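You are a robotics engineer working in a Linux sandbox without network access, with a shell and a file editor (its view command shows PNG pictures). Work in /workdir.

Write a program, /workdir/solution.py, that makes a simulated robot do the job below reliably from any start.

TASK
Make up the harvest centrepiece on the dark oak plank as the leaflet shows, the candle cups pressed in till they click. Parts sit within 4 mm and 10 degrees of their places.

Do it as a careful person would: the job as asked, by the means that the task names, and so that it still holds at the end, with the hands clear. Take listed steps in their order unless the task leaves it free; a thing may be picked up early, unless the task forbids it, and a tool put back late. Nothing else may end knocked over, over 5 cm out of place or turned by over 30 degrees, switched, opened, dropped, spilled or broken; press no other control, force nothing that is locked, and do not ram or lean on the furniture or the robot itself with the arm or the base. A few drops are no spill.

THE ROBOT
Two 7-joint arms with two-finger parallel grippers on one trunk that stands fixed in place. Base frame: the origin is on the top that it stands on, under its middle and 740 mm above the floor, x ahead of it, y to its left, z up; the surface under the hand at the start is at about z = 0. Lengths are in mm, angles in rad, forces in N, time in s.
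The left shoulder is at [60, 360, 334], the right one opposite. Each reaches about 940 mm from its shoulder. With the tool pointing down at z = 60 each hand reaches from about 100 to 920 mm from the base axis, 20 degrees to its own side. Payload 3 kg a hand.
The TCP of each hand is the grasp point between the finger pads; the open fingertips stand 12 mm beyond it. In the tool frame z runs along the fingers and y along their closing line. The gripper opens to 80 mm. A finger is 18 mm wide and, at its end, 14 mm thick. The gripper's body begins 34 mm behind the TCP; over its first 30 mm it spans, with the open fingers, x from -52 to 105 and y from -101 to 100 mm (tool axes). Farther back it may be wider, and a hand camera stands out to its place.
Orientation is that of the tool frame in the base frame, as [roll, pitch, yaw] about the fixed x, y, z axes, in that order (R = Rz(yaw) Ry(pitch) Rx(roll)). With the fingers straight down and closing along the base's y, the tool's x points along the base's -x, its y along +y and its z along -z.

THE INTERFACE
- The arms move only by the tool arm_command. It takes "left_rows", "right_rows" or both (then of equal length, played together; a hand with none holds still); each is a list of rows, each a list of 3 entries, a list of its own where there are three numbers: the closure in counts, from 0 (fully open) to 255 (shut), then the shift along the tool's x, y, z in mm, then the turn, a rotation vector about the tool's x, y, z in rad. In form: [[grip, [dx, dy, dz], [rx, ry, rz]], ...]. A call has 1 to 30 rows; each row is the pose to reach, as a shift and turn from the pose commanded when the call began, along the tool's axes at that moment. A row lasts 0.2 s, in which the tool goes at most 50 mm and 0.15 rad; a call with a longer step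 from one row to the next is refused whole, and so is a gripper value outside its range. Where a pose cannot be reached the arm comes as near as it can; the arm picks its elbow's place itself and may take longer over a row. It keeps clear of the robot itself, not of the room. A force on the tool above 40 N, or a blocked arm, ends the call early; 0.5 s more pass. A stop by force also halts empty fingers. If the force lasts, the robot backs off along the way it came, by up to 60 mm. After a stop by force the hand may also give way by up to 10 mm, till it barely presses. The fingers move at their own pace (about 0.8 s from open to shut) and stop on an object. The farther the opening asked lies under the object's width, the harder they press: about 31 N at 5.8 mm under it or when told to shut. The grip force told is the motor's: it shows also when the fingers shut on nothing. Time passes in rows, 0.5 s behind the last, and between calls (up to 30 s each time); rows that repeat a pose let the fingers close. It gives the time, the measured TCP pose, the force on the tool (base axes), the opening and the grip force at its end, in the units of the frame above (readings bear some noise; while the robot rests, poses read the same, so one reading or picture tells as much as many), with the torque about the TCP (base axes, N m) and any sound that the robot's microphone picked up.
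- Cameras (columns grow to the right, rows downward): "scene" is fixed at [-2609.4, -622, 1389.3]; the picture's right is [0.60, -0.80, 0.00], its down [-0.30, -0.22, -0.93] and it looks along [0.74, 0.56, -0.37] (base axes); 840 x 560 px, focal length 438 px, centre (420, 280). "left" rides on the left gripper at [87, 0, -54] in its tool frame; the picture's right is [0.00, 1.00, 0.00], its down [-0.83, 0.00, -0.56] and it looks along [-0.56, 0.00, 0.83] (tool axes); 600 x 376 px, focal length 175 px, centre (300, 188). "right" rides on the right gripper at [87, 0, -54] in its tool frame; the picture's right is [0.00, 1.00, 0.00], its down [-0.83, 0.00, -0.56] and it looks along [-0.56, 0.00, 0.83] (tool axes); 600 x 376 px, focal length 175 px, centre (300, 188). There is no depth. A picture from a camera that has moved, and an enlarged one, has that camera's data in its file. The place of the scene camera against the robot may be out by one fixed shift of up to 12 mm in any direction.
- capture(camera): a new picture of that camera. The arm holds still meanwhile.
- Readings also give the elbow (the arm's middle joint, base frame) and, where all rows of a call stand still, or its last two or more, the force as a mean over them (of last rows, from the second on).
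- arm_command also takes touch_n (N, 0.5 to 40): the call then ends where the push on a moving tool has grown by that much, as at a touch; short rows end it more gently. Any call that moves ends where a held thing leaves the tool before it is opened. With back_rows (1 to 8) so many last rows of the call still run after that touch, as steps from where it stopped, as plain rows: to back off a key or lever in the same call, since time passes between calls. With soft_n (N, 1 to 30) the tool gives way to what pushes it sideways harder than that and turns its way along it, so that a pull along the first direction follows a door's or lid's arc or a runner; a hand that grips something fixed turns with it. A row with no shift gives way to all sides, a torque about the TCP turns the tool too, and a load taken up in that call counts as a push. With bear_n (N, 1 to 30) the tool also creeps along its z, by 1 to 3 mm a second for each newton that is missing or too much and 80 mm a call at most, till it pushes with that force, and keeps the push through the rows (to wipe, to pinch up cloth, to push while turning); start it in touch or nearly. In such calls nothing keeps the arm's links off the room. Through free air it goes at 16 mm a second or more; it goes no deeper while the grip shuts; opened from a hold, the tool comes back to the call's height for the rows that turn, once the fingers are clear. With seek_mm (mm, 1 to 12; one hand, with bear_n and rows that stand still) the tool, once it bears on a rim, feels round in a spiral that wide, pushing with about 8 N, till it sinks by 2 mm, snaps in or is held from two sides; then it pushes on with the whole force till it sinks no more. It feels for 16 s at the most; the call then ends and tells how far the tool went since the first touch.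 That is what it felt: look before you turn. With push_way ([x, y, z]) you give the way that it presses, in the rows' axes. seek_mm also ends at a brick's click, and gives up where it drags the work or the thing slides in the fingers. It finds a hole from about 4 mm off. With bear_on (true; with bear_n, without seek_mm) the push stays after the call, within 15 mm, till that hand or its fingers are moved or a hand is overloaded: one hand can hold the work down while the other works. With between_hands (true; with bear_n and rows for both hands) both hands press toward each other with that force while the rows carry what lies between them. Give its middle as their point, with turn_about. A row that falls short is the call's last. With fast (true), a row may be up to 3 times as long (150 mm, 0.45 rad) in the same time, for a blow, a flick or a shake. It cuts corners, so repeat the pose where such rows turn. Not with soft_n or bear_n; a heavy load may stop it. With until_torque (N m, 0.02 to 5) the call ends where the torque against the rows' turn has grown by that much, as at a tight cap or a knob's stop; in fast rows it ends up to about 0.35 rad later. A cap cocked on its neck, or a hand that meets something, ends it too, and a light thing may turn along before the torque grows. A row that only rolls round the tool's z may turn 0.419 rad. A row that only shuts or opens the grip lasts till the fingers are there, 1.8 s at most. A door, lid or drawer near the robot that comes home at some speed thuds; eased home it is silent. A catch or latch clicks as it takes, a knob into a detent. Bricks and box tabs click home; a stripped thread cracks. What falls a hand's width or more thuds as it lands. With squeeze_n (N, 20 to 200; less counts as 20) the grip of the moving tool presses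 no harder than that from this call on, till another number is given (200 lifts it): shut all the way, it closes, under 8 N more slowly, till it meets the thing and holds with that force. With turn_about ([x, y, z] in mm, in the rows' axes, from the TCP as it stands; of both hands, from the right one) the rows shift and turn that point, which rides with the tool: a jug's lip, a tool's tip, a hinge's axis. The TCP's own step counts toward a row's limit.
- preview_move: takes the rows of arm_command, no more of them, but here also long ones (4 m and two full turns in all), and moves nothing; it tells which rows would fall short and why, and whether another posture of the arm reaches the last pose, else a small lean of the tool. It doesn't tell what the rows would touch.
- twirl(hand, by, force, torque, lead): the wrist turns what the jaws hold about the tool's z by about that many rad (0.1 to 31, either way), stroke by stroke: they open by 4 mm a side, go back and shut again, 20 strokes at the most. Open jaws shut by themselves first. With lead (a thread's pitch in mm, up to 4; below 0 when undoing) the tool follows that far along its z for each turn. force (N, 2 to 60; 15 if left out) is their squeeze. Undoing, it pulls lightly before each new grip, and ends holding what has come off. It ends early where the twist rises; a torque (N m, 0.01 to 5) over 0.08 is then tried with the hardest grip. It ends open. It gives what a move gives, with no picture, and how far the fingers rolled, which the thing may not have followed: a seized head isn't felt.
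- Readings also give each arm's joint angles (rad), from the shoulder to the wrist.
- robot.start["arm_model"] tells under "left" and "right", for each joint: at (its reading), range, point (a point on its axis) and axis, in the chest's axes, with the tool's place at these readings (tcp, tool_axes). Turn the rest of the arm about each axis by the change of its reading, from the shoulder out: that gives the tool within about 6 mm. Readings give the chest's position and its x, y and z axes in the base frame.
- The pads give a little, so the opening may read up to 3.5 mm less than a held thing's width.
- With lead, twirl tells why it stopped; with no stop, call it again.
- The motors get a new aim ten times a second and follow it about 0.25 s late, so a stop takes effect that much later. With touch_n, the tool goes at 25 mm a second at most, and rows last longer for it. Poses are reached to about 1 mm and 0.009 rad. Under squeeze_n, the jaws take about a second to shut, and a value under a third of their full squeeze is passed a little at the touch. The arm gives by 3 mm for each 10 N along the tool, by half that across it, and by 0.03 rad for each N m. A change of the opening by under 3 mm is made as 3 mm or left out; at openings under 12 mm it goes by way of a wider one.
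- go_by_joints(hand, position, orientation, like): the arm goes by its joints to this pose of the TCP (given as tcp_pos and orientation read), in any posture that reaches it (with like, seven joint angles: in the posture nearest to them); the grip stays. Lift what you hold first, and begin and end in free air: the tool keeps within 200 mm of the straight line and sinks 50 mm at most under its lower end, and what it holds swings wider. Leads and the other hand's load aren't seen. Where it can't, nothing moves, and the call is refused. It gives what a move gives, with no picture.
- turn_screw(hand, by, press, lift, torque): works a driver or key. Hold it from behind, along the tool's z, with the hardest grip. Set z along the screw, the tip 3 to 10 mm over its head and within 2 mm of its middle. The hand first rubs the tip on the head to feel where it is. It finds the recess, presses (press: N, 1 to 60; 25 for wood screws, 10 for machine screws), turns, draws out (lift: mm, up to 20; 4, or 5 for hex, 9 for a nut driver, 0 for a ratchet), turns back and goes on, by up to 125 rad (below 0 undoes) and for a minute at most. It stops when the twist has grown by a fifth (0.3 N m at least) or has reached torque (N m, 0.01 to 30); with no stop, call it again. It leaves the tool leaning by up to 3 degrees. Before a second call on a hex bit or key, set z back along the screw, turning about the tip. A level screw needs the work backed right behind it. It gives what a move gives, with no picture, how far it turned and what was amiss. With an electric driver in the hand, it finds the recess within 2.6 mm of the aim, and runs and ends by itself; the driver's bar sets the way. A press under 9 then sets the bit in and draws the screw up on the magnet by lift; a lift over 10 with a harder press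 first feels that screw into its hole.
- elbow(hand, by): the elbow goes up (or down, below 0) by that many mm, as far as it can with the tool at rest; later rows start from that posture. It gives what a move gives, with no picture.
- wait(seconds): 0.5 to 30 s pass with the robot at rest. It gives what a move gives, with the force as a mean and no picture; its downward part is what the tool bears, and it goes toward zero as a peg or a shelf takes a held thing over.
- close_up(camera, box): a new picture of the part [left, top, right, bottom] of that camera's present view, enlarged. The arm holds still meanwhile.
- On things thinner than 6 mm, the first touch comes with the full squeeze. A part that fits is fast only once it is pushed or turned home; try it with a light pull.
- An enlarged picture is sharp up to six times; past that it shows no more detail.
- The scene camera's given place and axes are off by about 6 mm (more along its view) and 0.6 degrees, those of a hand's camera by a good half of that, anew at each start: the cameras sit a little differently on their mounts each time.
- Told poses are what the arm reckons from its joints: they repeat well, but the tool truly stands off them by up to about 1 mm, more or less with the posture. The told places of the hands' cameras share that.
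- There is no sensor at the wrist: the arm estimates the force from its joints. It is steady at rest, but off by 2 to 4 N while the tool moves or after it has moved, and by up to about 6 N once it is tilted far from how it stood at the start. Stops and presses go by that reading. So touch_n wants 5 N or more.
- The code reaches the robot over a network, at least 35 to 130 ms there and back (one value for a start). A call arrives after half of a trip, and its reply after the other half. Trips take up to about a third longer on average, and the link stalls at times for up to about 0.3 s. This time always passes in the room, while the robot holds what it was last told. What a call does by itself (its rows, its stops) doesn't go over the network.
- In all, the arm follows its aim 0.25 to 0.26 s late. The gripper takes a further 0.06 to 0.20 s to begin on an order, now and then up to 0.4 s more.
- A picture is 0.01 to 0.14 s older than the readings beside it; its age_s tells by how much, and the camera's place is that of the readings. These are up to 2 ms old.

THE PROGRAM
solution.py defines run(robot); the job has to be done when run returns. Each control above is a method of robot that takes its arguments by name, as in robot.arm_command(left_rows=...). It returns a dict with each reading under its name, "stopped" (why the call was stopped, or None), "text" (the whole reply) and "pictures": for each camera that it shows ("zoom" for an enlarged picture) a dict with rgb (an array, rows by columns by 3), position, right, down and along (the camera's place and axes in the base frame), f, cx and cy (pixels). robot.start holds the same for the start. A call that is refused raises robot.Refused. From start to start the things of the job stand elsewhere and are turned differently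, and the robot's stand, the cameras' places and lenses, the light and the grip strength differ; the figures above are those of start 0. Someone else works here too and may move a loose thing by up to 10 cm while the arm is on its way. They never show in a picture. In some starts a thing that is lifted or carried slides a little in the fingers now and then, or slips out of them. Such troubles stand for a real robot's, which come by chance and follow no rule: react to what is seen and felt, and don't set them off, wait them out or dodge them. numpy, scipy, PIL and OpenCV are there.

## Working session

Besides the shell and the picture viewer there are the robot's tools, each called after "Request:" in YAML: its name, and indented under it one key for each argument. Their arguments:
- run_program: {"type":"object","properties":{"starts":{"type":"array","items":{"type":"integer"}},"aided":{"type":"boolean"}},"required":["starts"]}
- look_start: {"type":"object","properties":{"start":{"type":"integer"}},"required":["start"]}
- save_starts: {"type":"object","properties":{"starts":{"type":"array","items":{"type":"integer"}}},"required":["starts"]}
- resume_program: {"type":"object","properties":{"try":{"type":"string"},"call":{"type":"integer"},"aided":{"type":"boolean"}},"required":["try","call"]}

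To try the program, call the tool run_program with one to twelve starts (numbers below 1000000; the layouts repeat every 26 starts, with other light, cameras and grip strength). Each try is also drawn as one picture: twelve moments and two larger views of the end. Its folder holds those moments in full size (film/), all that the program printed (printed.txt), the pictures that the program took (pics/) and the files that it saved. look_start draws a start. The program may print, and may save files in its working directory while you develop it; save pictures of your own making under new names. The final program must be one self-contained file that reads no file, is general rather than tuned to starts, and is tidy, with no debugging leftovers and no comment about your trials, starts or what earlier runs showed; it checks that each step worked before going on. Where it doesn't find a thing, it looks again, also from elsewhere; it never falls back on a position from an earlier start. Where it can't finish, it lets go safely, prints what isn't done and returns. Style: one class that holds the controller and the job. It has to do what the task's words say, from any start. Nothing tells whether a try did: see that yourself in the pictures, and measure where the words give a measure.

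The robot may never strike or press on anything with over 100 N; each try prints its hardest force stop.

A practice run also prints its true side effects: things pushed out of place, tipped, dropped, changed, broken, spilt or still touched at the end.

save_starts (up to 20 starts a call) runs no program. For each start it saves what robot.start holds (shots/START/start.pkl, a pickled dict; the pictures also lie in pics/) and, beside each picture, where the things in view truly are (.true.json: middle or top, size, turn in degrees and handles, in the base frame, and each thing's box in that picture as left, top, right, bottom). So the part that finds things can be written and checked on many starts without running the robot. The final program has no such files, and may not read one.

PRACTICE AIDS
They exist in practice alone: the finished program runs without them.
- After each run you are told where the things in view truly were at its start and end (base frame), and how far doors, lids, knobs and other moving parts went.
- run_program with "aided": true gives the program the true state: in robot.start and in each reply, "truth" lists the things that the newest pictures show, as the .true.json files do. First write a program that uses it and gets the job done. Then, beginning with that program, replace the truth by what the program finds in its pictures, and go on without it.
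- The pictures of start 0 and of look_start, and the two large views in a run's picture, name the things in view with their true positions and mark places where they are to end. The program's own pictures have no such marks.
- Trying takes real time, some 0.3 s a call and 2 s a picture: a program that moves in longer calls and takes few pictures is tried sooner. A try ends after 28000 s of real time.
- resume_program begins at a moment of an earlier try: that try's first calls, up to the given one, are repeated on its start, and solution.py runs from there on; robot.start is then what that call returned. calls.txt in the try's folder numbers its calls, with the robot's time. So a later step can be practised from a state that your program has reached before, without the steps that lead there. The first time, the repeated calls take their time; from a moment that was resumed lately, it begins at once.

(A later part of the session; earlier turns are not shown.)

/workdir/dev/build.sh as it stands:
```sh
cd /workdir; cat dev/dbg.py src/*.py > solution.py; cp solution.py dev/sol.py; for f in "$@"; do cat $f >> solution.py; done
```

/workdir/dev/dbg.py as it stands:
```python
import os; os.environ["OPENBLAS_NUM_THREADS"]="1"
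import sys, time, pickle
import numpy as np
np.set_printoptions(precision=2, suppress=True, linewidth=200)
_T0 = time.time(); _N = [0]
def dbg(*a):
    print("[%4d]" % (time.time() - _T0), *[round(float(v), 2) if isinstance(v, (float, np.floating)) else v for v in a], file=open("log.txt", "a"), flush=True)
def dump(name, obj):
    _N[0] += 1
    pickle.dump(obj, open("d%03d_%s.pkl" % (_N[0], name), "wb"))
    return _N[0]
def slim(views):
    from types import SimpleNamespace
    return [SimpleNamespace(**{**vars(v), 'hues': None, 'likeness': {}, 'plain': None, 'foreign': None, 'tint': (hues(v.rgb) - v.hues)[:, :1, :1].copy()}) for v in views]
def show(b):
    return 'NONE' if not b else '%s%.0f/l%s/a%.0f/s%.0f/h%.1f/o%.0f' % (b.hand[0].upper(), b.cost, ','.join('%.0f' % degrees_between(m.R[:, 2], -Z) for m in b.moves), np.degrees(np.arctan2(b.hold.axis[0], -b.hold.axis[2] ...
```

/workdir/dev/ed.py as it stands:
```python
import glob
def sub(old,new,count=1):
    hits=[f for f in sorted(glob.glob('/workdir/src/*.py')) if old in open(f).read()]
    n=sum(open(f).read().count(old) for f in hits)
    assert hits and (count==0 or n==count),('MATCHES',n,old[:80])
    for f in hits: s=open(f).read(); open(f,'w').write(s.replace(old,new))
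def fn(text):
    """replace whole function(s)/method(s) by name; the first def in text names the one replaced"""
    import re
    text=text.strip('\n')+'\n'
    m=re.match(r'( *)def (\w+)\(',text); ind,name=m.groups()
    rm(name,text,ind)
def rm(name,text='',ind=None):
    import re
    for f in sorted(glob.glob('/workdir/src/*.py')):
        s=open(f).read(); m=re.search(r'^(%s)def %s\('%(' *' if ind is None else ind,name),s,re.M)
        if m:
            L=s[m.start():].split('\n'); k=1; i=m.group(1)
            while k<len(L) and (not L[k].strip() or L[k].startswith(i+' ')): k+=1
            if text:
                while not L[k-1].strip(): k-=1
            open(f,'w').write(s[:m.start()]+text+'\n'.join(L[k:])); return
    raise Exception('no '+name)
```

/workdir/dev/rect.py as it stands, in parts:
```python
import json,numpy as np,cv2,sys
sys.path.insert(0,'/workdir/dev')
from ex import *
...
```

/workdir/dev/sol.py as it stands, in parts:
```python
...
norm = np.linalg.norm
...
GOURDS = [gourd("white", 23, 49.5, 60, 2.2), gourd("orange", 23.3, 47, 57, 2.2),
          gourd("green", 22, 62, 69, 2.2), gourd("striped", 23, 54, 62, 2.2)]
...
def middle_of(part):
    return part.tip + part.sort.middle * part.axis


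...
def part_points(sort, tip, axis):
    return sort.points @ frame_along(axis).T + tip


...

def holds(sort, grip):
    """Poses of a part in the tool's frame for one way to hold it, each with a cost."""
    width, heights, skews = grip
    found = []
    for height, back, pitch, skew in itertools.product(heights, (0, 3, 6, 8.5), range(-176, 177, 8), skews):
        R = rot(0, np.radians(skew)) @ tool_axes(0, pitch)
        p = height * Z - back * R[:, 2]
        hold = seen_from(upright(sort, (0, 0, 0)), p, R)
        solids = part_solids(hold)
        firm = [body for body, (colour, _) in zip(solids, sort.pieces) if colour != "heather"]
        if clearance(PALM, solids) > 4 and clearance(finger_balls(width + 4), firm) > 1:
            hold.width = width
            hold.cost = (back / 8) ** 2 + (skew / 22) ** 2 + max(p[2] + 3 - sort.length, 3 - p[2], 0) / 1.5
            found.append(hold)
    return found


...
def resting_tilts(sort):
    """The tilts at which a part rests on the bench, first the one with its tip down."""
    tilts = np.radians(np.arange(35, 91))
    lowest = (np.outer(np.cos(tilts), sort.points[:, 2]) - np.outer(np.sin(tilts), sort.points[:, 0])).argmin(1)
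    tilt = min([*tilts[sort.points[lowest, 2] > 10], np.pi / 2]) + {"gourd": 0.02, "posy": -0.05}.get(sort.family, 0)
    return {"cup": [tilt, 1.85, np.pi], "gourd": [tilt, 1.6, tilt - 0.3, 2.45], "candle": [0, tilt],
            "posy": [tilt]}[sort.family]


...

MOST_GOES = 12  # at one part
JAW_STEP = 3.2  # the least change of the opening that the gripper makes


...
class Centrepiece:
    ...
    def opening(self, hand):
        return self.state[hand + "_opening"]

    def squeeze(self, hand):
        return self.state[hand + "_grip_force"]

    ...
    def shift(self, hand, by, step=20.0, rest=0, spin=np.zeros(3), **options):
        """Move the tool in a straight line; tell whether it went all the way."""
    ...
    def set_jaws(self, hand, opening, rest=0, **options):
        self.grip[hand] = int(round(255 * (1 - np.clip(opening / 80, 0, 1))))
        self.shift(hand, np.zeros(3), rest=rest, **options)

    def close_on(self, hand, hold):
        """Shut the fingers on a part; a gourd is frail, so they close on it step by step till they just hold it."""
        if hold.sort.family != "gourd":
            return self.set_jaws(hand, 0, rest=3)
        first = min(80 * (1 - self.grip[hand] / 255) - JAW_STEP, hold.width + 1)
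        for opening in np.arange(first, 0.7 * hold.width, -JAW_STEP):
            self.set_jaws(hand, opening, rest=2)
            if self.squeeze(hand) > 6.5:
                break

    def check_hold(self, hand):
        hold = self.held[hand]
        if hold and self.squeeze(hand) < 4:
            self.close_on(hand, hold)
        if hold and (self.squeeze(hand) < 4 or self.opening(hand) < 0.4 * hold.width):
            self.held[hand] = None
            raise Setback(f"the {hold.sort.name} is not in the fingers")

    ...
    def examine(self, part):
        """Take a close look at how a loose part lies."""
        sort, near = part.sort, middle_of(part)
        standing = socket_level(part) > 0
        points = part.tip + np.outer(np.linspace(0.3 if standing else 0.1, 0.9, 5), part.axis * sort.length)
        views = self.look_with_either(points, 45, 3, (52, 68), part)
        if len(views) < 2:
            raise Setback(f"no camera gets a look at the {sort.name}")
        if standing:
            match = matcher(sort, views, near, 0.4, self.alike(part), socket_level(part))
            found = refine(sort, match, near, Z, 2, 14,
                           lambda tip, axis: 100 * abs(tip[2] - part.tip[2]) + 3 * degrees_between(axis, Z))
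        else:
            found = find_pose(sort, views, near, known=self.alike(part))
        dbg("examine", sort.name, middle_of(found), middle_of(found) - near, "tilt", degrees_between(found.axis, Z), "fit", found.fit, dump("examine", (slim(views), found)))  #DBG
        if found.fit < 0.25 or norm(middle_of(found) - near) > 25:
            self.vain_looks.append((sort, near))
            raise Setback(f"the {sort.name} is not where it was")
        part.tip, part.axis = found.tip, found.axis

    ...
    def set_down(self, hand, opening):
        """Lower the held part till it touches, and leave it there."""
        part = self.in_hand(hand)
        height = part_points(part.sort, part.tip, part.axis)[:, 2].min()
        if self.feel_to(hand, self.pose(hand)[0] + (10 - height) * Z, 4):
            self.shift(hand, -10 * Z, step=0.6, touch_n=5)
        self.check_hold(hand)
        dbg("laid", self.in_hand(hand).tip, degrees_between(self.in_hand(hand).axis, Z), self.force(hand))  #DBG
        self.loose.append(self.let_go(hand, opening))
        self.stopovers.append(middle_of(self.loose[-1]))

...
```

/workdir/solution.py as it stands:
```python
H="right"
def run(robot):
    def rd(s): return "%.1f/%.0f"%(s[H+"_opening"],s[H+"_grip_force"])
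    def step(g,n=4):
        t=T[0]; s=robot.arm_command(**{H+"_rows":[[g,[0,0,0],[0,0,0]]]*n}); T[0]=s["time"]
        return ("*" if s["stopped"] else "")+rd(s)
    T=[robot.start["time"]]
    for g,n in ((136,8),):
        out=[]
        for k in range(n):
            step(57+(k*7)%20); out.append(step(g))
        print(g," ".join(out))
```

Request:
resume_program:
  try: "027_start44"
  call: 726

```text
start 44: the program ran to its end; ended at 1332 s after 16 calls; force stops 0; side effects: cp green is still touched; picture: runs/049_start44/film.png
truly, at the start (base frame, mm): oak plank middle [321.0, 130.0, 23.0], turned -86.0 degrees; short candle middle [381.0, 476.0, 63.0], turned -87.0 degrees; tall candle middle [377.0, 551.0, 83.0], turned -87.0 degrees; short candle middle [384.0, 402.0, 63.0], turned -87.0 degrees; white gourd middle [367.0, -402.0, 30.0], turned -122.0 degrees; orange gourd middle [229.0, -144.0, 18.0], turned -119.0 degrees; green gourd middle [209.0, -95.0, 22.0], turned -74.0 degrees; striped gourd middle [436.0, -42.0, 31.0], turned -106.0 degrees; heather posy middle [418.0, -111.0, 14.0], turned -112.0 degrees; heather posy middle [85.0, -137.0, 14.0], turned -141.0 degrees; candle cup middle [460.0, 388.0, 21.0], turned -176.0 degrees; candle cup middle [218.0, 358.0, 21.0], turned 106.0 degrees; candle cup middle [444.0, 119.0, 21.0], turned 29.0 degrees; centrepiece leaflet middle [642.0, 94.0, 133.0], turned -94.0 degrees; candle block middle [346.0, 475.0, 17.0], turned -87.0 degrees; gourd block middle [325.0, -235.0, 17.0], turned -90.0 degrees
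truly, at the end (base frame, mm): oak plank middle [321.0, 130.0, 23.0], turned -86.0 degrees; short candle middle [358.0, 3.0, 107.0], turned 171.0 degrees; tall candle middle [349.0, 133.0, 127.0], turned -150.0 degrees; short candle middle [340.0, 263.0, 106.0], turned -28.0 degrees; white gourd middle [282.0, 254.0, 53.0], turned 148.0 degrees; orange gourd middle [288.0, 170.0, 51.0], turned 93.0 degrees; green gourd middle [210.0, -97.0, 22.0], turned -89.0 degrees; striped gourd middle [436.0, -42.0, 31.0], turned -106.0 degrees; heather posy middle [340.0, 192.0, 81.0], turned -41.0 degrees; heather posy middle [351.0, 63.0, 81.0], turned -98.0 degrees; candle cup middle [358.0, 3.0, 51.0], turned -155.0 degrees; candle cup middle [340.0, 262.0, 50.0], turned 35.0 degrees; candle cup middle [349.0, 132.0, 51.0], turned -16.0 degrees; gourd block middle [325.0, -235.0, 17.0], turned -90.0 degrees
136 40.1/16 40.1/15 40.1/16 40.3/14 40.1/15 40.0/16 40.1/13 40.1/14
```

```bash
cd /workdir && sed -i 's/H="left"/H="right"/' solution.py
```

```text
(no output)
```

Request:
resume_program:
  try: "032_start66"
  call: 685

```text
start 66: the program ran to its end; ended at 1277 s after 16 calls; force stops 0; side effects: cp green is still touched; picture: runs/050_start66/film.png
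truly, at the start (base frame, mm): oak plank middle [345.0, 101.0, 23.0], turned -80.0 degrees; short candle middle [366.0, 477.0, 63.0], turned -94.0 degrees; tall candle middle [371.0, 551.0, 83.0], turned -94.0 degrees; short candle middle [360.0, 402.0, 63.0], turned -94.0 degrees; white gourd middle [236.0, -372.0, 30.0], turned 129.0 degrees; orange gourd middle [458.0, -174.0, 28.0], turned -68.0 degrees; green gourd middle [284.0, -29.0, 28.0], turned -177.0 degrees; striped gourd middle [472.0, -239.0, 26.0], turned 23.0 degrees; heather posy middle [568.0, -276.0, 14.0], turned 41.0 degrees; heather posy middle [143.0, -101.0, 14.0], turned -41.0 degrees; candle cup middle [420.0, 332.0, 21.0], turned -11.0 degrees; centrepiece leaflet middle [586.0, 217.0, 133.0], turned -93.0 degrees; candle block middle [331.0, 479.0, 17.0], turned -94.0 degrees; gourd block middle [325.0, -235.0, 17.0], turned -90.0 degrees
truly, at the end (base frame, mm): oak plank middle [345.0, 101.0, 23.0], turned -80.0 degrees; short candle middle [397.0, -22.0, 107.0], turned 157.0 degrees; tall candle middle [374.0, 106.0, 127.0], turned -178.0 degrees; short candle middle [351.0, 234.0, 107.0], turned -23.0 degrees; white gourd middle [294.0, 219.0, 53.0], turned -141.0 degrees; orange gourd middle [308.0, 138.0, 51.0], turned 180.0 degrees; green gourd middle [283.0, -31.0, 28.0], turned -176.0 degrees; striped gourd middle [472.0, -239.0, 26.0], turned 23.0 degrees; heather posy middle [363.0, 167.0, 81.0], turned 74.0 degrees; heather posy middle [384.0, 42.0, 81.0], turned 139.0 degrees; candle cup middle [396.0, -22.0, 51.0], turned -173.0 degrees; candle cup middle [373.0, 106.0, 51.0], turned -139.0 degrees; candle cup middle [350.0, 234.0, 51.0], turned -29.0 degrees;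 gourd block middle [325.0, -235.0, 17.0], turned -90.0 degrees; centrepiece leaflet middle [586.0, 217.0, 133.0], turned -93.0 degrees
136 41.8/17 40.8/17 40.5/16 40.2/17 40.2/17 40.2/17 40.2/17 40.2/17
```

```bash
cd /workdir && cat > /tmp/e3.py <<'E'
import sys; sys.path.insert(0,'/workdir/dev')
from ed import *
sub('JAW_STEP = 3.2  # the least change of the opening that the gripper makes\n','')
fn('''
    def close_on(self, hand, hold):
        self.set_jaws(hand, hold.pinch, rest=3)
        self.tighten(hand)

    def tighten(self, hand):
        if self.squeeze(hand) < 9:
            self.set_jaws(hand, self.opening(hand) - 5, rest=3)
''')
sub('''        if hold and self.squeeze(hand) < 4:
            self.close_on(hand, hold)
''','''        if hold:
            self.tighten(hand)
''')
sub('''            hold.width = width
''','''            hold.width, hold.pinch = width, pinch(hold)
''')
sub('''def holds(sort, grip):''','''def pinch(hold):
    """The opening to ask of the fingers: shut, but on a gourd only so far that it keeps no dent if it gives way."""
    if hold.sort.family != "gourd":
        return 0
    return 0.85 * np.ptp(part_points(hold.sort, hold.tip, hold.axis)[hold.sort.spans[1], 1])


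def holds(sort, grip):''')
E
python3 /tmp/e3.py && sh dev/build.sh && python3 - <<'E'
import glob,re,collections,sys
sys.path.insert(0,'/workdir/dev')
from sol import *
for g in GOURDS: print(g.name, sorted({round(h.pinch,1) for gr in g.grips for h in holds(g,gr)}), np.degrees(resting_tilts(g)))
D=collections.defaultdict(list)
for f in sorted(glob.glob('/workdir/runs/0[23]*_start*/log.txt')):
    if int(f[14:17])<25: continue
    L=open(f).read().split('\n'); cur=None
    for i,l in enumerate(L):
        m=re.search(r'examine (.*?) \[.*tilt (\S+)',l)
        if m: cur=m[1]; t0=m[2]
        m=re.search(r'stopover (\S+)',l)
        if m: pl=m[1]
        m=re.search(r' laid \[(.*?)\] (\S+)',l)
        if m:
            nx=[re.search(r'\] \[(.*?)\] tilt (\S+)',x) for x in L[i:i+8] if 'examine ' in x]
            if nx: D[cur].append('%s:%.0f>%.0f(%s%s)>%.0f/%.0fmm'%(f[23:25],float(t0),float(m[2]),'/'.join(pl.split('/')[2:4]),' T'*('changed' in L[i-1]),float(nx[0][2]),norm([float(v) for v in nx[0][1].split()])))
for k in D: print(k,' '.join(D[k]),'\n')
E
```

```text
white gourd [np.float64(35.3), np.float64(35.4), np.float64(35.5), np.float64(35.6), np.float64(37.9), np.float64(38.0), np.float64(38.1), np.float64(38.2), np.float64(38.3), np.float64(39.1)] [ 57.15  91.67  39.96 140.37]
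orange gourd [np.float64(34.7), np.float64(34.8), np.float64(34.9), np.float64(35.0), np.float64(38.1), np.float64(38.2), np.float64(38.3), np.float64(38.4), np.float64(38.5), np.float64(39.6)] [ 56.15  91.67  38.96 140.37]
green gourd [np.float64(37.4), np.float64(37.8), np.float64(37.9), np.float64(38.0), np.float64(38.1), np.float64(38.2), np.float64(38.9), np.float64(39.0), np.float64(39.1)] [ 60.15  91.67  42.96 140.37]
striped gourd [np.float64(37.0), np.float64(37.1), np.float64(37.2), np.float64(37.3), np.float64(38.4), np.float64(38.5), np.float64(38.6), np.float64(38.7), np.float64(38.8), np.float64(39.1)] [ 58.15  91.67  40.96 140.37]
heather posy 12:81>83( T)>82/4mm 26:82>83()>83/1mm 28:87>83( T)>85/4mm 30:82>83()>81/1mm 31:83>83()>83/1mm 36:82>83()>84/2mm 48:82>83( T)>81/6mm 48:81>83( T)>82/1mm 28:84>83( T)>84/2mm 31:82>83()>83/2mm 32:81>83( T)>83/4mm 36:83>83()>82/3mm 40:82>83()>82/3mm 42:81>83()>82/2mm 27:83>83(a-88/s0)>84/2mm 42:81>83(a-64/s0 T)>82/2mm 42:82>83(a-88/s0)>81/2mm 44:83>83(a96/s0)>81/1mm 45:82>83(a80/s0)>82/3mm 45:83>83(a104/s0 T)>82/3mm 47:83>83(a72/s0)>82/1mm 52:83>83(a88/s0)>82/1mm 64:82>83(a-88/s0)>82/2mm 44:83>83(a96/s0)>81/1mm 52:82>83(a88/s0 T)>83/2mm 66:82>83(a104/s0)>82/3mm 68:81>83(a-64/s0 T)>81/4mm 68:82>83(a-96/s0)>83/1mm 71:82>83(a80/s0)>83/3mm 71:83>83(a88/s0)>82/4mm 73:83>83(a72/s0)>81/1mm 74:82>83(a88/s0)>83/1mm 74:81>83(a72/s0 T)>83/2mm 

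green gourd 26:132>92()>95/3mm 28:145>92()>84/5mm 30:141>65( T)>58/5mm 31:147>91( T)>85/29mm 31:86>65()>94/14mm 31:94>65()>95/10mm 31:95>65()>101/15mm 31:101>65()>95/10mm 31:95>65()>85/11mm 31:85>65()>85/7mm 31:85>65()>90/12mm 31:90>65()>90/9mm 39:146>65()>91/13mm 48:129>65( T)>59/7mm 28:145>60( T)>58/6mm 30:141>60()>57/7mm 31:147>92( T)>90/3mm 32:146>60()>59/2mm 34:145>60( T)>58/2mm 35:140>92( T)>78/9mm 36:141>60()>58/6mm 40:140>60( T)>58/3mm 41:94>60()>58/5mm 27:147>92(a-128/s20)>94/3mm 37:144>60(a-88/s0)>58/6mm 42:141>60(a-96/s0)>58/5mm 47:144>60(a104/s0 T)>59/11mm 51:141>60(a-96/s0 T)>59/3mm 52:133>92(a-128/s0 T)>83/7mm 55:96>60(a104/s0 T)>58/4mm 59:57>60(a-64/s0 T)>95/13mm 41:94>60(a-88/s0)>59/2mm 55:94>60(a88/s0 T)>58/5mm 65:146>60(a-104/s-20)>58/2mm 66:141>60(a-104/s20)>92/13mm 72:137>60(a120/s0 T)>137/30mm 72:137>60(a104/s0)>137/32mm 72:137>60(a104/s0 T)>138/36mm 72:137>92(a152/s0)>84/8mm 73:144>60(a-88/s0 T)>57/4mm 73:144>60(a112/s0 T)>89/12mm 74:129>60(a120/s38)>58/4mm 

white gourd 36:136>62()>56/4mm 36:56>62()>55/3mm 36:55>62()>55/7mm 36:55>62( T)>55/5mm 36:55>62()>55/3mm 36:56>62()>56/3mm 36:56>62()>56/4mm 36:56>62()>55/4mm 39:55>62()>56/3mm 28:1>57()>55/1mm 28:55>57( T)>55/1mm 28:55>57()>56/5mm 28:56>57()>56/1mm 36:136>57( T)>54/2mm 36:54>57()>56/6mm 37:139>57()>54/9mm 37:54>57( T)>55/4mm 37:55>57()>55/1mm 37:55>57()>55/4mm 37:55>57()>55/14mm 37:55>57()>55/2mm 37:55>57()>55/3mm 37:55>57()>56/1mm 41:137>92()>90/1mm 41:90>57( T)>55/3mm 41:55>57()>56/2mm 37:140>140(a-160/s20)>139/1mm 37:139>57(a112/s20 T)>56/15mm 37:138>91(a120/s-20)>138/19mm 37:138>57(a-96/s38)>56/3mm 47:138>57(a-88/s0 T)>55/1mm 55:137>57(a104/s0 T)>55/4mm 55:55>57(a104/s0 T)>56/13mm 55:138>92(a-120/s0 T)>55/18mm 55:138>57(a-88/s0 T)>54/2mm 73:139>57(a-88/s0)>55/2mm 

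orange gourd 32:146>92()>55/18mm 34:55>56()>54/4mm 35:54>56()>55/4mm 43:143>56(a-88/s0 T)>55/4mm 44:55>56(a48/s-20 T)>54/1mm 44:55>56(a64/s0 T)>55/2mm 69:143>56(a-88/s0 T)>55/3mm 72:144>92(a136/s0)>94/2mm 

candle cup 35:180>106()>106/2mm 42:2>48( T)>0/9mm 52:180>106(a-112/s0)>106/2mm 44:180>106(a-120/s0)>106/2mm 

striped gourd 40:141>58()>58/6mm 55:143>92(a-144/s-38 T)>58/17mm 59:144>58(a112/s0)>56/1mm 55:143>92(a-144/s-38 T)>144/21mm 55:144>58(a-96/s0 T)>57/8mm 66:141>58(a104/s0)>56/6mm 
```

```bash
cd /workdir && cat > /tmp/e4.py <<'E'
import sys; sys.path.insert(0,'/workdir/dev')
from ed import *
sub('return 0.85 * np.ptp(part_points(hold.sort, hold.tip, hold.axis)[hold.sort.spans[1], 1])',
    'return 0.85 * min(np.ptp(part_points(hold.sort, hold.tip, hold.axis)[hold.sort.spans[1], 1]), hold.width)')
sub('''            hold.width, hold.pinch = width, pinch(hold)
''','''            hold.width = width
''')
sub('self.set_jaws(hand, hold.pinch, rest=3)','self.set_jaws(hand, pinch(hold), rest=3)')
sub('{"gourd": 0.02, "posy": -0.05}','{"gourd": -0.04, "posy": -0.05}')
sub('self.shift(hand, -10 * Z, step=0.6, touch_n=5)','self.shift(hand, -11.5 * Z, step=0.6, touch_n=5)')
sub('MOST_GOES = 12','MOST_GOES = 20')
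sub('if found.fit < 0.25 or norm(middle_of(found) - near) > 25:','if found.fit < (0.25 if norm(middle_of(found) - near) < 25 else 0.6):')
E
python3 /tmp/e4.py && sh dev/build.sh && python3 -c "import solution" && cat src/10_geometry.py src/25_camera.py
```

```text
import itertools
from collections import Counter
from types import SimpleNamespace

import cv2
import numpy as np
from scipy.optimize import least_squares, minimize
from scipy.spatial.transform import Rotation

# ---------------------------------------------------------------- geometry (mm, rad)

X, Y, Z = np.eye(3)
DOWN = np.diag([-1.0, 1.0, -1.0])
norm = np.linalg.norm


def unit(v):
    return v / norm(v, axis=-1, keepdims=True)


def rot(axis, angle):
    """Rotation matrices about the x, y or z axis (0, 1, 2)."""
    angle = np.asarray(angle, float)
    i, j = (axis + 1) % 3, (axis + 2) % 3
    R = np.zeros(angle.shape + (3, 3))
    R[..., axis, axis] = 1
    R[..., i, i] = R[..., j, j] = np.cos(angle)
    R[..., j, i] = np.sin(angle)
    R[..., i, j] = -np.sin(angle)
    return R


def turn(vector):
    return Rotation.from_rotvec(vector).as_matrix()


def frame_along(axis):
    """Some right-handed frame whose z is the given axis."""
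    side = unit(np.cross(X if abs(axis[2]) > 0.95 else Z, axis))
    return np.column_stack([np.cross(side, axis), side, axis])


def degrees_between(a, b):
    return np.degrees(np.arccos(np.clip(np.sum(unit(a) * unit(b), axis=-1), -1, 1)))


def roll_pitch_yaw(R):
    yaw = np.arctan2(R[1, 0], R[0, 0])
    rest = rot(2, -yaw) @ R
    return np.array([np.arctan2(-rest[1, 2], rest[1, 1]), np.arctan2(-rest[2, 0], rest[0, 0]), yaw]).tolist()


def tool_axes(yaw, pitch=0.0):
    """The tool pointing down, then leant away from its camera and yawed (degrees)."""
    return rot(2, np.radians(yaw)) @ rot(1, -np.radians(pitch)) @ DOWN


def solid(centre, half, axes=np.eye(3), rounding=0.0):
    """A box (three half sizes) or a cylinder (radius, half height) with rounded edges."""
    return SimpleNamespace(centre=np.asarray(centre, float), axes=axes, rounding=rounding,
                           half=np.asarray(half, float) - rounding)


def distance_to(body, points):
    local = np.abs((points - body.centre) @ body.axes)
    if len(body.half) == 2:
        local = np.stack([np.hypot(local[..., 0], local[..., 1]), local[..., 2]], -1)
    over = np.moveaxis(local - body.half, -1, 0).copy()
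    outside = np.sqrt((np.maximum(over, 0) ** 2).sum(0))
    return outside + np.minimum(over.max(0), 0) - body.rounding


def clearance(balls, solids, enough=60.0):
    """The least gap between each set of balls (..., n, xyzr) and the solids, up to what is enough."""
    sets = balls.reshape(-1, *balls.shape[-2:])
    gap = np.full(len(sets), float(enough))
    middles = sets[:, :, :3].mean(1)
    reach = (norm(sets[:, :, :3] - middles[:, None], axis=2) + sets[:, :, 3]).max(1)
    for body in solids:
        near = distance_to(body, middles) - reach < gap
        if near.any():
            close = sets[near]
            gap[near] = np.minimum(gap[near], (distance_to(body, close[..., :3]) - close[..., 3]).min(1))
    return gap.reshape(balls.shape[:-2])


def gap_between(a, b):
    """The least gap between two sets of balls."""
    pa, pb = a[..., :3], np.swapaxes(b[..., :3], -1, -2)
    square = (pa ** 2).sum(-1, keepdims=True) + (pb ** 2).sum(-2, keepdims=True) - 2 * pa @ pb
    return (np.sqrt(np.abs(square)) - a[..., 3:] - b[..., None, :, 3]).min((-1, -2))


def carried(balls, p, R):
    """Balls given in a frame (or in many), in the base frame."""
    centres = balls[:, :3] @ np.swapaxes(R, -1, -2) + np.asarray(p)[..., None, :]
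    return np.concatenate([centres, np.broadcast_to(balls[:, 3:], centres.shape[:-1] + (1,))], -1)


# ---------------------------------------------------------------- the robot's build

HANDS = ("left", "right")
OTHER = {"left": "right", "right": "left"}
SIDE = {"left": 1, "right": -1}
LIMITS = np.array([[-2.862, 2.862], [-1.727, 1.727], [-2.862, 2.862], [0.105, 3.036],
                   [-2.862, 2.862], [-0.575, 3.124], [-3.647, 2.076]])
UPPER_ARM = np.array([82.5, 0, 316])
FOREARM = np.array([-82.5, 0, 384])
WRIST = np.array([-88.0, 0, 207])
REST = np.array([0.75, -0.7, -0.95, 2.0, -0.6, 1.7, -0.6])  # the hand up and aside, the shoulder edge-on to the work

# Balls that cover the links of the right arm, each in its joint's frame; the left is its mirror image.
LINK_BALLS = [np.array(balls, float) for balls in (
    [(0, 0, -290, 68), (0, 0, -220, 60), (0, 0, -150, 62), (0, -35, -75, 64), (0, -60, 0, 68), (0, 60, 0, 68)],
    [(0, 35, 75, 64), (0, 0, 140, 60), (0, 0, 195, 58)],
    [(0, 0, 245, 60), (45, 35, 285, 60), (82.5, 55, 316, 60)],
    [(0, -55, 0, 60), (-45, -35, 35, 60), (-82.5, 0, 85, 60)],
    [(0, 0, -255, 58), (0, 15, -205, 60), (0, 65, -150, 44), (0, 80, -100, 42), (0, 80, -50, 46), (0, 72, 0, 58)],
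    [(0, -10, 0, 54), (-45, 0, 0, 52), (-88, 0, -42, 50), (-88, 0, 0, 50), (-88, 0, 40, 48)])]
BENCH = solid((0, 0, -500), (3000, 3000, 500))
MAST = [solid((30, 0, 30), (52, 32)), solid((0, 0, 85), (85, 28, 18)),
        solid((-50, 0, 500), (35, 20, 450), rot(1, -0.14)), solid((-120, 0, 920), (80, 80, 90))]
PLINTHS = [body for y in (-360, 360) for body in (solid((60, y, 30), (72, 30)), solid((60, y, 120), (60, 120)),
                                                  solid((-15, y, 10), (85, 98, 10)), solid((0, y, 50), (70, 76, 50)))]
KEEP_OUT = [solid((60, y, 0), (104, 165), rounding=25) for y in (-360, 360)]  # the robot lets no hand in there


def shoulder(hand):
    return np.array([60.0, 360.0 * SIDE[hand], 334.0])


def mirror(hand):
    return np.array([-SIDE[hand], 1] * 3 + [-SIDE[hand]])


def joint_frames(hand, q):
    """Origin and axes of the frame behind each joint; the last one is the tool's."""
    q = np.asarray(q) * mirror(hand)
    p, R, frames = shoulder(hand), np.eye(3), []
    for i in range(7):
        p = p + R @ {3: UPPER_ARM, 4: FOREARM, 6: WRIST}.get(i, np.zeros(3))
        R = R @ rot(1 if i % 2 else 2, q[..., i])
        frames.append((p, R))
    return frames


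def solutions(hand, p, R, count):
    """Joint angles (..., n, 7) for tool poses, over a range of angles of the last joint; nan where there are none."""
    q7 = np.linspace(LIMITS[6, 0] + 0.1, LIMITS[6, 1] - 0.1, count) * mirror(hand)[6]
    R6 = R[..., None, :, :] @ rot(2, -q7)
    reach = p[..., None, :] - R6 @ WRIST - shoulder(hand)
    a, b = norm(UPPER_ARM), norm(FOREARM)
    found = []
    with np.errstate(invalid="ignore", divide="ignore"):
        q4 = (np.radians(degrees_between(UPPER_ARM, FOREARM))
              + np.arccos(((reach ** 2).sum(-1) - a * a - b * b) / (2 * a * b)))
        v = rot(1, -q4) @ UPPER_ARM + FOREARM
        w = np.einsum("...ji,...j->...i", R6, reach)
        twist = np.arcsin(-w[..., 1] / v[..., 0])
        for q5 in (twist, np.pi - twist):
            q6 = np.arctan2(np.cos(q5) * v[..., 0], v[..., 2]) - np.arctan2(w[..., 0], w[..., 2])
            S = R6 @ rot(1, -q6) @ rot(2, -q5) @ rot(1, -q4)
            for k in (1, -1):
                q1, q3 = np.arctan2(k * S[..., 1, 2], k * S[..., 0, 2]), np.arctan2(k * S[..., 2, 1], -k * S[..., 2, 0])
                found.append(np.stack([q1, k * np.arccos(S[..., 2, 2]), q3, q4, q5, q6, q7 + 0 * q6], -1))
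        middle = LIMITS.mean(1)
        q = (np.concatenate(found, -2) * mirror(hand) - middle + np.pi) % (2 * np.pi) - np.pi + middle
        return np.where(joint_room(q).min(-1, keepdims=True) > 0.06, q, np.nan)


def postures(hand, p, R):
    q = solutions(hand, p, R, 90)
    return q[~np.isnan(q[:, 0])]


def joint_room(q):
    return np.minimum(q - LIMITS[:, 0], LIMITS[:, 1] - q)


def follow(hand, q, shift):
    """The postures into which a straight shift of the tool leads, and by how much each misses."""
    start, R = joint_frames(hand, q)[-1]
    steps = int(norm(shift) / 30) + 1
    for k in range(1, steps + 3):
        frames = joint_frames(hand, q)
        p, now = frames[-1]
        axes = [F[..., 1 if i % 2 else 2] * mirror(hand)[i] for i, (_, F) in enumerate(frames)]
        J = np.stack([np.concatenate([np.cross(a, p - o) / 300, a], -1) for a, (o, _) in zip(axes, frames)], -1)
        miss = start + shift * min(1, k / steps) - p
        error = np.concatenate([miss / 300, np.cross(now, R, axis=-2).sum(-1) / 2], -1)
        Jt = np.swapaxes(J, -1, -2)
        q = q + (Jt @ np.linalg.solve(J @ Jt + 1e-3 * np.eye(6), error[..., None]))[..., 0]
    return q, norm(miss, axis=-1)


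def strain(q):
    return 6 * (np.maximum(0.45 - joint_room(q), 0) ** 2).sum(-1)


def awkwardness(q):
    """Low for postures with the elbow high, the arm unwound and the joints far from their ends."""
    elbow = UPPER_ARM[2] * np.cos(q[..., 1]) - UPPER_ARM[0] * np.sin(q[..., 1]) * np.cos(q[..., 2])
    wound = np.abs(q[..., 0:6:2])
    return (strain(q) + (norm(UPPER_ARM) - elbow) / 250 + wound ** 2 @ (0.12, 0.24, 0.12)
            + 3 * (np.maximum(wound - (1.7, 1.2, 1.9), 0) ** 2).sum(-1)
            + 4 * np.maximum(1.0 - q[..., 3], 0) + 10 * np.maximum(-0.8 - q[..., 1], 0)
            + 4 * np.maximum(-q[..., 1], 0) * np.maximum(wound[..., 1] - 1, 0))


def least_awkwardness(hand, p, R):
    """For many tool poses, the awkwardness of the easiest posture; infinite where none is found."""
    return np.nan_to_num(awkwardness(solutions(hand, p, R, 24)), nan=np.inf).min(-1)


def finger_balls(opening):
    balls = [(x, y, z, 3) for x in (-6, 0, 6) for y in (3, 11) for z in (9, 3, -3)]
    balls += [(x, y, z, 4) for x in (-6.5, 6.5) for z, outer in ((-10, 14), (-17, 18), (-24, 22), (-31, 22))
              for y in (6, outer)]
    one = np.array(balls, float) + (0, opening / 2, 0, 0)
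    return np.vstack([one, one * (1, -1, 1, 1)])


def palm_balls():
    """The gripper's body, the box on its back, the camera on its stalk and the last link."""
    balls = [(x, y, -42, 8) for x in (-9, 9) for y in np.linspace(-93, 93, 17)]
    balls += [(0, y, z, r) for z, r in ((-62, 22), (-84, 25), (-106, 24)) for y in np.linspace(-82, 82, 9)]
    balls += [(-46, y, z, 6) for y in (-10, 0, 10) for z in (-50, -60, -70, -80)]
    balls += [(x, y, z, 6) for x, z in ((80, -62), (90, -55), (100, -72), (90, -79)) for y in (-10, 10)]
    balls += [(-32, 0, -58, 15), (90, 0, -67, 16), (70, 0, -78, 9), (55, 0, -84, 9), (40, 0, -90, 9),
              (0, 0, -95, 34), (0, 0, -135, 50), (0, 62, -132, 30), (0, -62, -132, 30)]
    return np.array(balls, float)


PALM = palm_balls()


def link_balls(hand, q):
    frames = joint_frames(hand, q)
    return np.concatenate([carried(balls * (1, -SIDE[hand], 1, 1), p, R)
                           for balls, (p, R) in zip(LINK_BALLS, frames)], -2)


# ---------------------------------------------------------------- pictures and colours

CAMERA_AT = np.array([87.0, 0, -54])
CAMERA_AXES = rot(1, -0.598) @ rot(2, np.pi / 2)
PICTURE = np.array([600.0, 376.0])
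CLEAR_VIEW = (108, 0, 492, 240)

# Each colour as margins that must all be positive, in the logs of red/green (a), green/blue (b)
# and green (v), all taken against those of the bench top.
COLOURS = {
    "bench": lambda a, b, v: (0.05 - abs(a), 0.055 - abs(b - 0.01)),
    "wood": lambda a, b, v: (a - 0.06, 0.3 - a, 0.32 - b, b + 0.1, a - b + 0.07),
    "oak": lambda a, b, v: (a - 0.06, 0.22 - a, b + 0.1, a - b - 0.075),
    "paper": lambda a, b, v: (-0.05 - b, b + 0.25, 0.02 - a, a + 0.15),
    "pick": lambda a, b, v: (a - 0.04, 0.29 - a, b - 0.06, 0.38 - b, b - 1.1 * a + 0.015, 1.5 * a - b + 0.05,
                             (v + 0.65 + 2.5 * b) / 20),
    "stalk": lambda a, b, v: (np.maximum(a + b - 0.2, (-1 - v) / 10), 0.5 - b, a + 0.08, (-0.3 - v) / 10),
    "brass": lambda a, b, v: ((b - 0.3) / 4,
                              np.maximum(np.minimum(a - 0.03 - 0.13 * b, 0.18 + 0.13 * b - 0.1 * v - a), 0.004)),
    "orange": lambda a, b, v: ((b - 0.33) / 4, a - 0.18, np.maximum(a - 0.25 - 0.08 * b, 0.004)),
    "striped": lambda a, b, v: (b - 0.07, b - a - 0.04, np.maximum(0.06 + 0.12 * b - a, -0.002), a + 0.08),
    "white": lambda a, b, v: (-0.035 - b, b + 0.22, 0.01 - a, a + 0.12, (v + 0.5) / 10),
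    "green": lambda a, b, v: (0.5 * b - 0.06 - a, a + 0.33, 0.25 - b, (-0.2 - v - 3 * np.maximum(b, 0)) / 10),
    "red": lambda a, b, v: ((a - 0.38) / 4, (0.25 - abs(b)) / 3),
    "cream": lambda a, b, v: (0.06 - abs(a - 0.005), 0.075 - abs(b)),
    "tube": lambda a, b, v: ((-0.22 - a) / 3, b + 0.03),
    "heather": lambda a, b, v: (np.maximum(np.minimum(a - 0.1, -0.15 - b), np.minimum(-0.07 - a, 0.012)) / 2,),
}


def camera_on(p, R):
    return SimpleNamespace(p=p + R @ CAMERA_AT, R=R @ CAMERA_AXES, f=174.7, centre=PICTURE / 2)


def remount(view, error):
    """Correct a picture's told camera pose by the error of that camera's mount."""
    p, R = view.told
    view.p, view.R = p + R @ error[:3], R @ turn(error[3:])
    return view


def project(view, points):
    local = (points - view.p) @ view.R
    return view.centre + view.f * local[..., :2] / np.maximum(local[..., 2:], 1.0)


def pixel_size(view, points):
    return (points - view.p) @ view.R[:, 2] / view.f


def in_clear_view(camera, point, border=0):
    column, row = project(camera, point)
    return bool(CLEAR_VIEW[0] + border < column < CLEAR_VIEW[2] - border and border < row < CLEAR_VIEW[3] - border)


def sample(view, image, points):
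    """What an image of this view shows at a grid of points, and where the view covers them."""
    pixels = project(view, points).astype(np.float32)
    seen = ((pixels >= 0) & (pixels <= np.array(image.shape[1::-1]) - 1)).all(-1)
    seen &= (points - view.p) @ view.R[:, 2] > 5
    return cv2.remap(image, pixels, None, cv2.INTER_LINEAR, borderMode=cv2.BORDER_REPLICATE), seen


def grid(xs, ys, z=0.0):
    x, y = np.meshgrid(xs, ys, indexing="ij")
    return np.stack([x, y, np.full(x.shape, float(z))], -1)


def hues(rgb):
    red, green, blue = cv2.split(np.log(cv2.GaussianBlur(rgb.astype(np.float32), (0, 0), 1) + 6))
    return np.array([red - green, green - blue, green])


def smoothness(view):
    """Positive where the picture is plain in some direction, unlike the bench's grain."""
    down, across = np.gradient(cv2.GaussianBlur(view.hues[2], (0, 0), 0.7))
    rough = np.inf
    for angle in np.linspace(0, np.pi, 24, endpoint=False):
        c, s = float(np.cos(angle)), float(np.sin(angle))
        line = cv2.line(np.zeros((25, 25), np.float32), (round(12 - 12 * c), round(12 - 12 * s)),
                        (round(12 + 12 * c), round(12 + 12 * s)), 1)
        line /= line.sum()
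        slope = c * across + s * down
        rough = np.minimum(rough, cv2.filter2D(np.abs(slope - cv2.filter2D(slope, -1, line)), -1, line))
    grain = np.median(rough[likeness(view, "bench") >= min(0, likeness(view, "bench").max())])
    return np.clip(5 * (0.75 - cv2.GaussianBlur(rough, (0, 0), 1.5) / grain), -1, 1)


def likeness(view, colour):
    """From -1 to 1, how much each pixel has that colour."""
    if colour not in view.likeness:
        view.likeness[colour] = np.clip(np.minimum.reduce(COLOURS[colour](*view.hues)) / 0.015, -1, 1)
    return view.likeness[colour]


def fill(image, pixels, value=1):
    outline = cv2.convexHull(np.rint(np.clip(pixels, -4000, 4000) * 16).astype(np.int32))
    return cv2.fillConvexPoly(image, outline, value, cv2.LINE_8, 4)


def silhouette(view, hulls=(), balls=()):
    """The pixels covered by convex sets of points and by balls."""
    image = np.zeros(view.rgb.shape[:2], np.uint8)
    ring = rot(2, np.linspace(0, 2 * np.pi, 16, endpoint=False)) @ X
    discs = [ball[:3] + ball[3] * ring @ frame_along(unit(ball[:3] - view.p)).T for ball in balls]
    for points in [*hulls, *discs]:
        if (pixel_size(view, points) > 0).mean() > 0.6:
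            fill(image, project(view, points))
    return image > 0


def over_bench(view):
    """The pixels that look down on the robot's own bench."""
    rows, columns = np.indices(view.rgb.shape[:2])
    rays = np.dstack([columns - view.centre[0], rows - view.centre[1], view.f + 0 * rows]) @ view.R.T
    x, y, _ = np.moveaxis(view.p + rays * view.p[2] / np.maximum(-rays[..., 2:], 1e-3), -1, 0)
    right, left, depth = view.extent
    return (x < depth - 20) & (right + 10 < y) & (y < left - 10)


def evidence(view, colour, known=(), aloft=False):
    """What each pixel says for or against a thing of that colour, other than the known parts.

    What may hide the thing says little, as the boards may unless it is aloft. So do the leaflet, the robot
    and the room beyond the bench, which share some colours with the parts."""
    like = likeness(view, colour)
    if colour == "cream":
        view.plain = smoothness(view) if view.plain is None else view.plain
        like = np.where(silhouette(view, view.boards), like, np.minimum(like, 0.6 * view.plain))
    if colour in ("white", "heather") or colour == "green" and not aloft:
        if view.foreign is None:
            view.foreign = silhouette(view, view.furniture, view.robot) | ~over_bench(view)
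        like = np.where(view.foreign, np.minimum(like, 0.15 * (colour != "heather")), like)
    if known:
        taken = silhouette(view, [part_points(part.sort, part.tip, part.axis) for part in known])
        like = np.where(taken, np.minimum(like, 0.15), like)
    backdrop = likeness(view, "wood" if colour == "cream" else "bench") > 0
    if aloft:
        backdrop |= likeness(view, "wood") > 0
    like = np.where((like < 0) & ~backdrop, 0.4 * like, like)
    return np.where(silhouette(view, view.screens), 0.15 * like, like)
```

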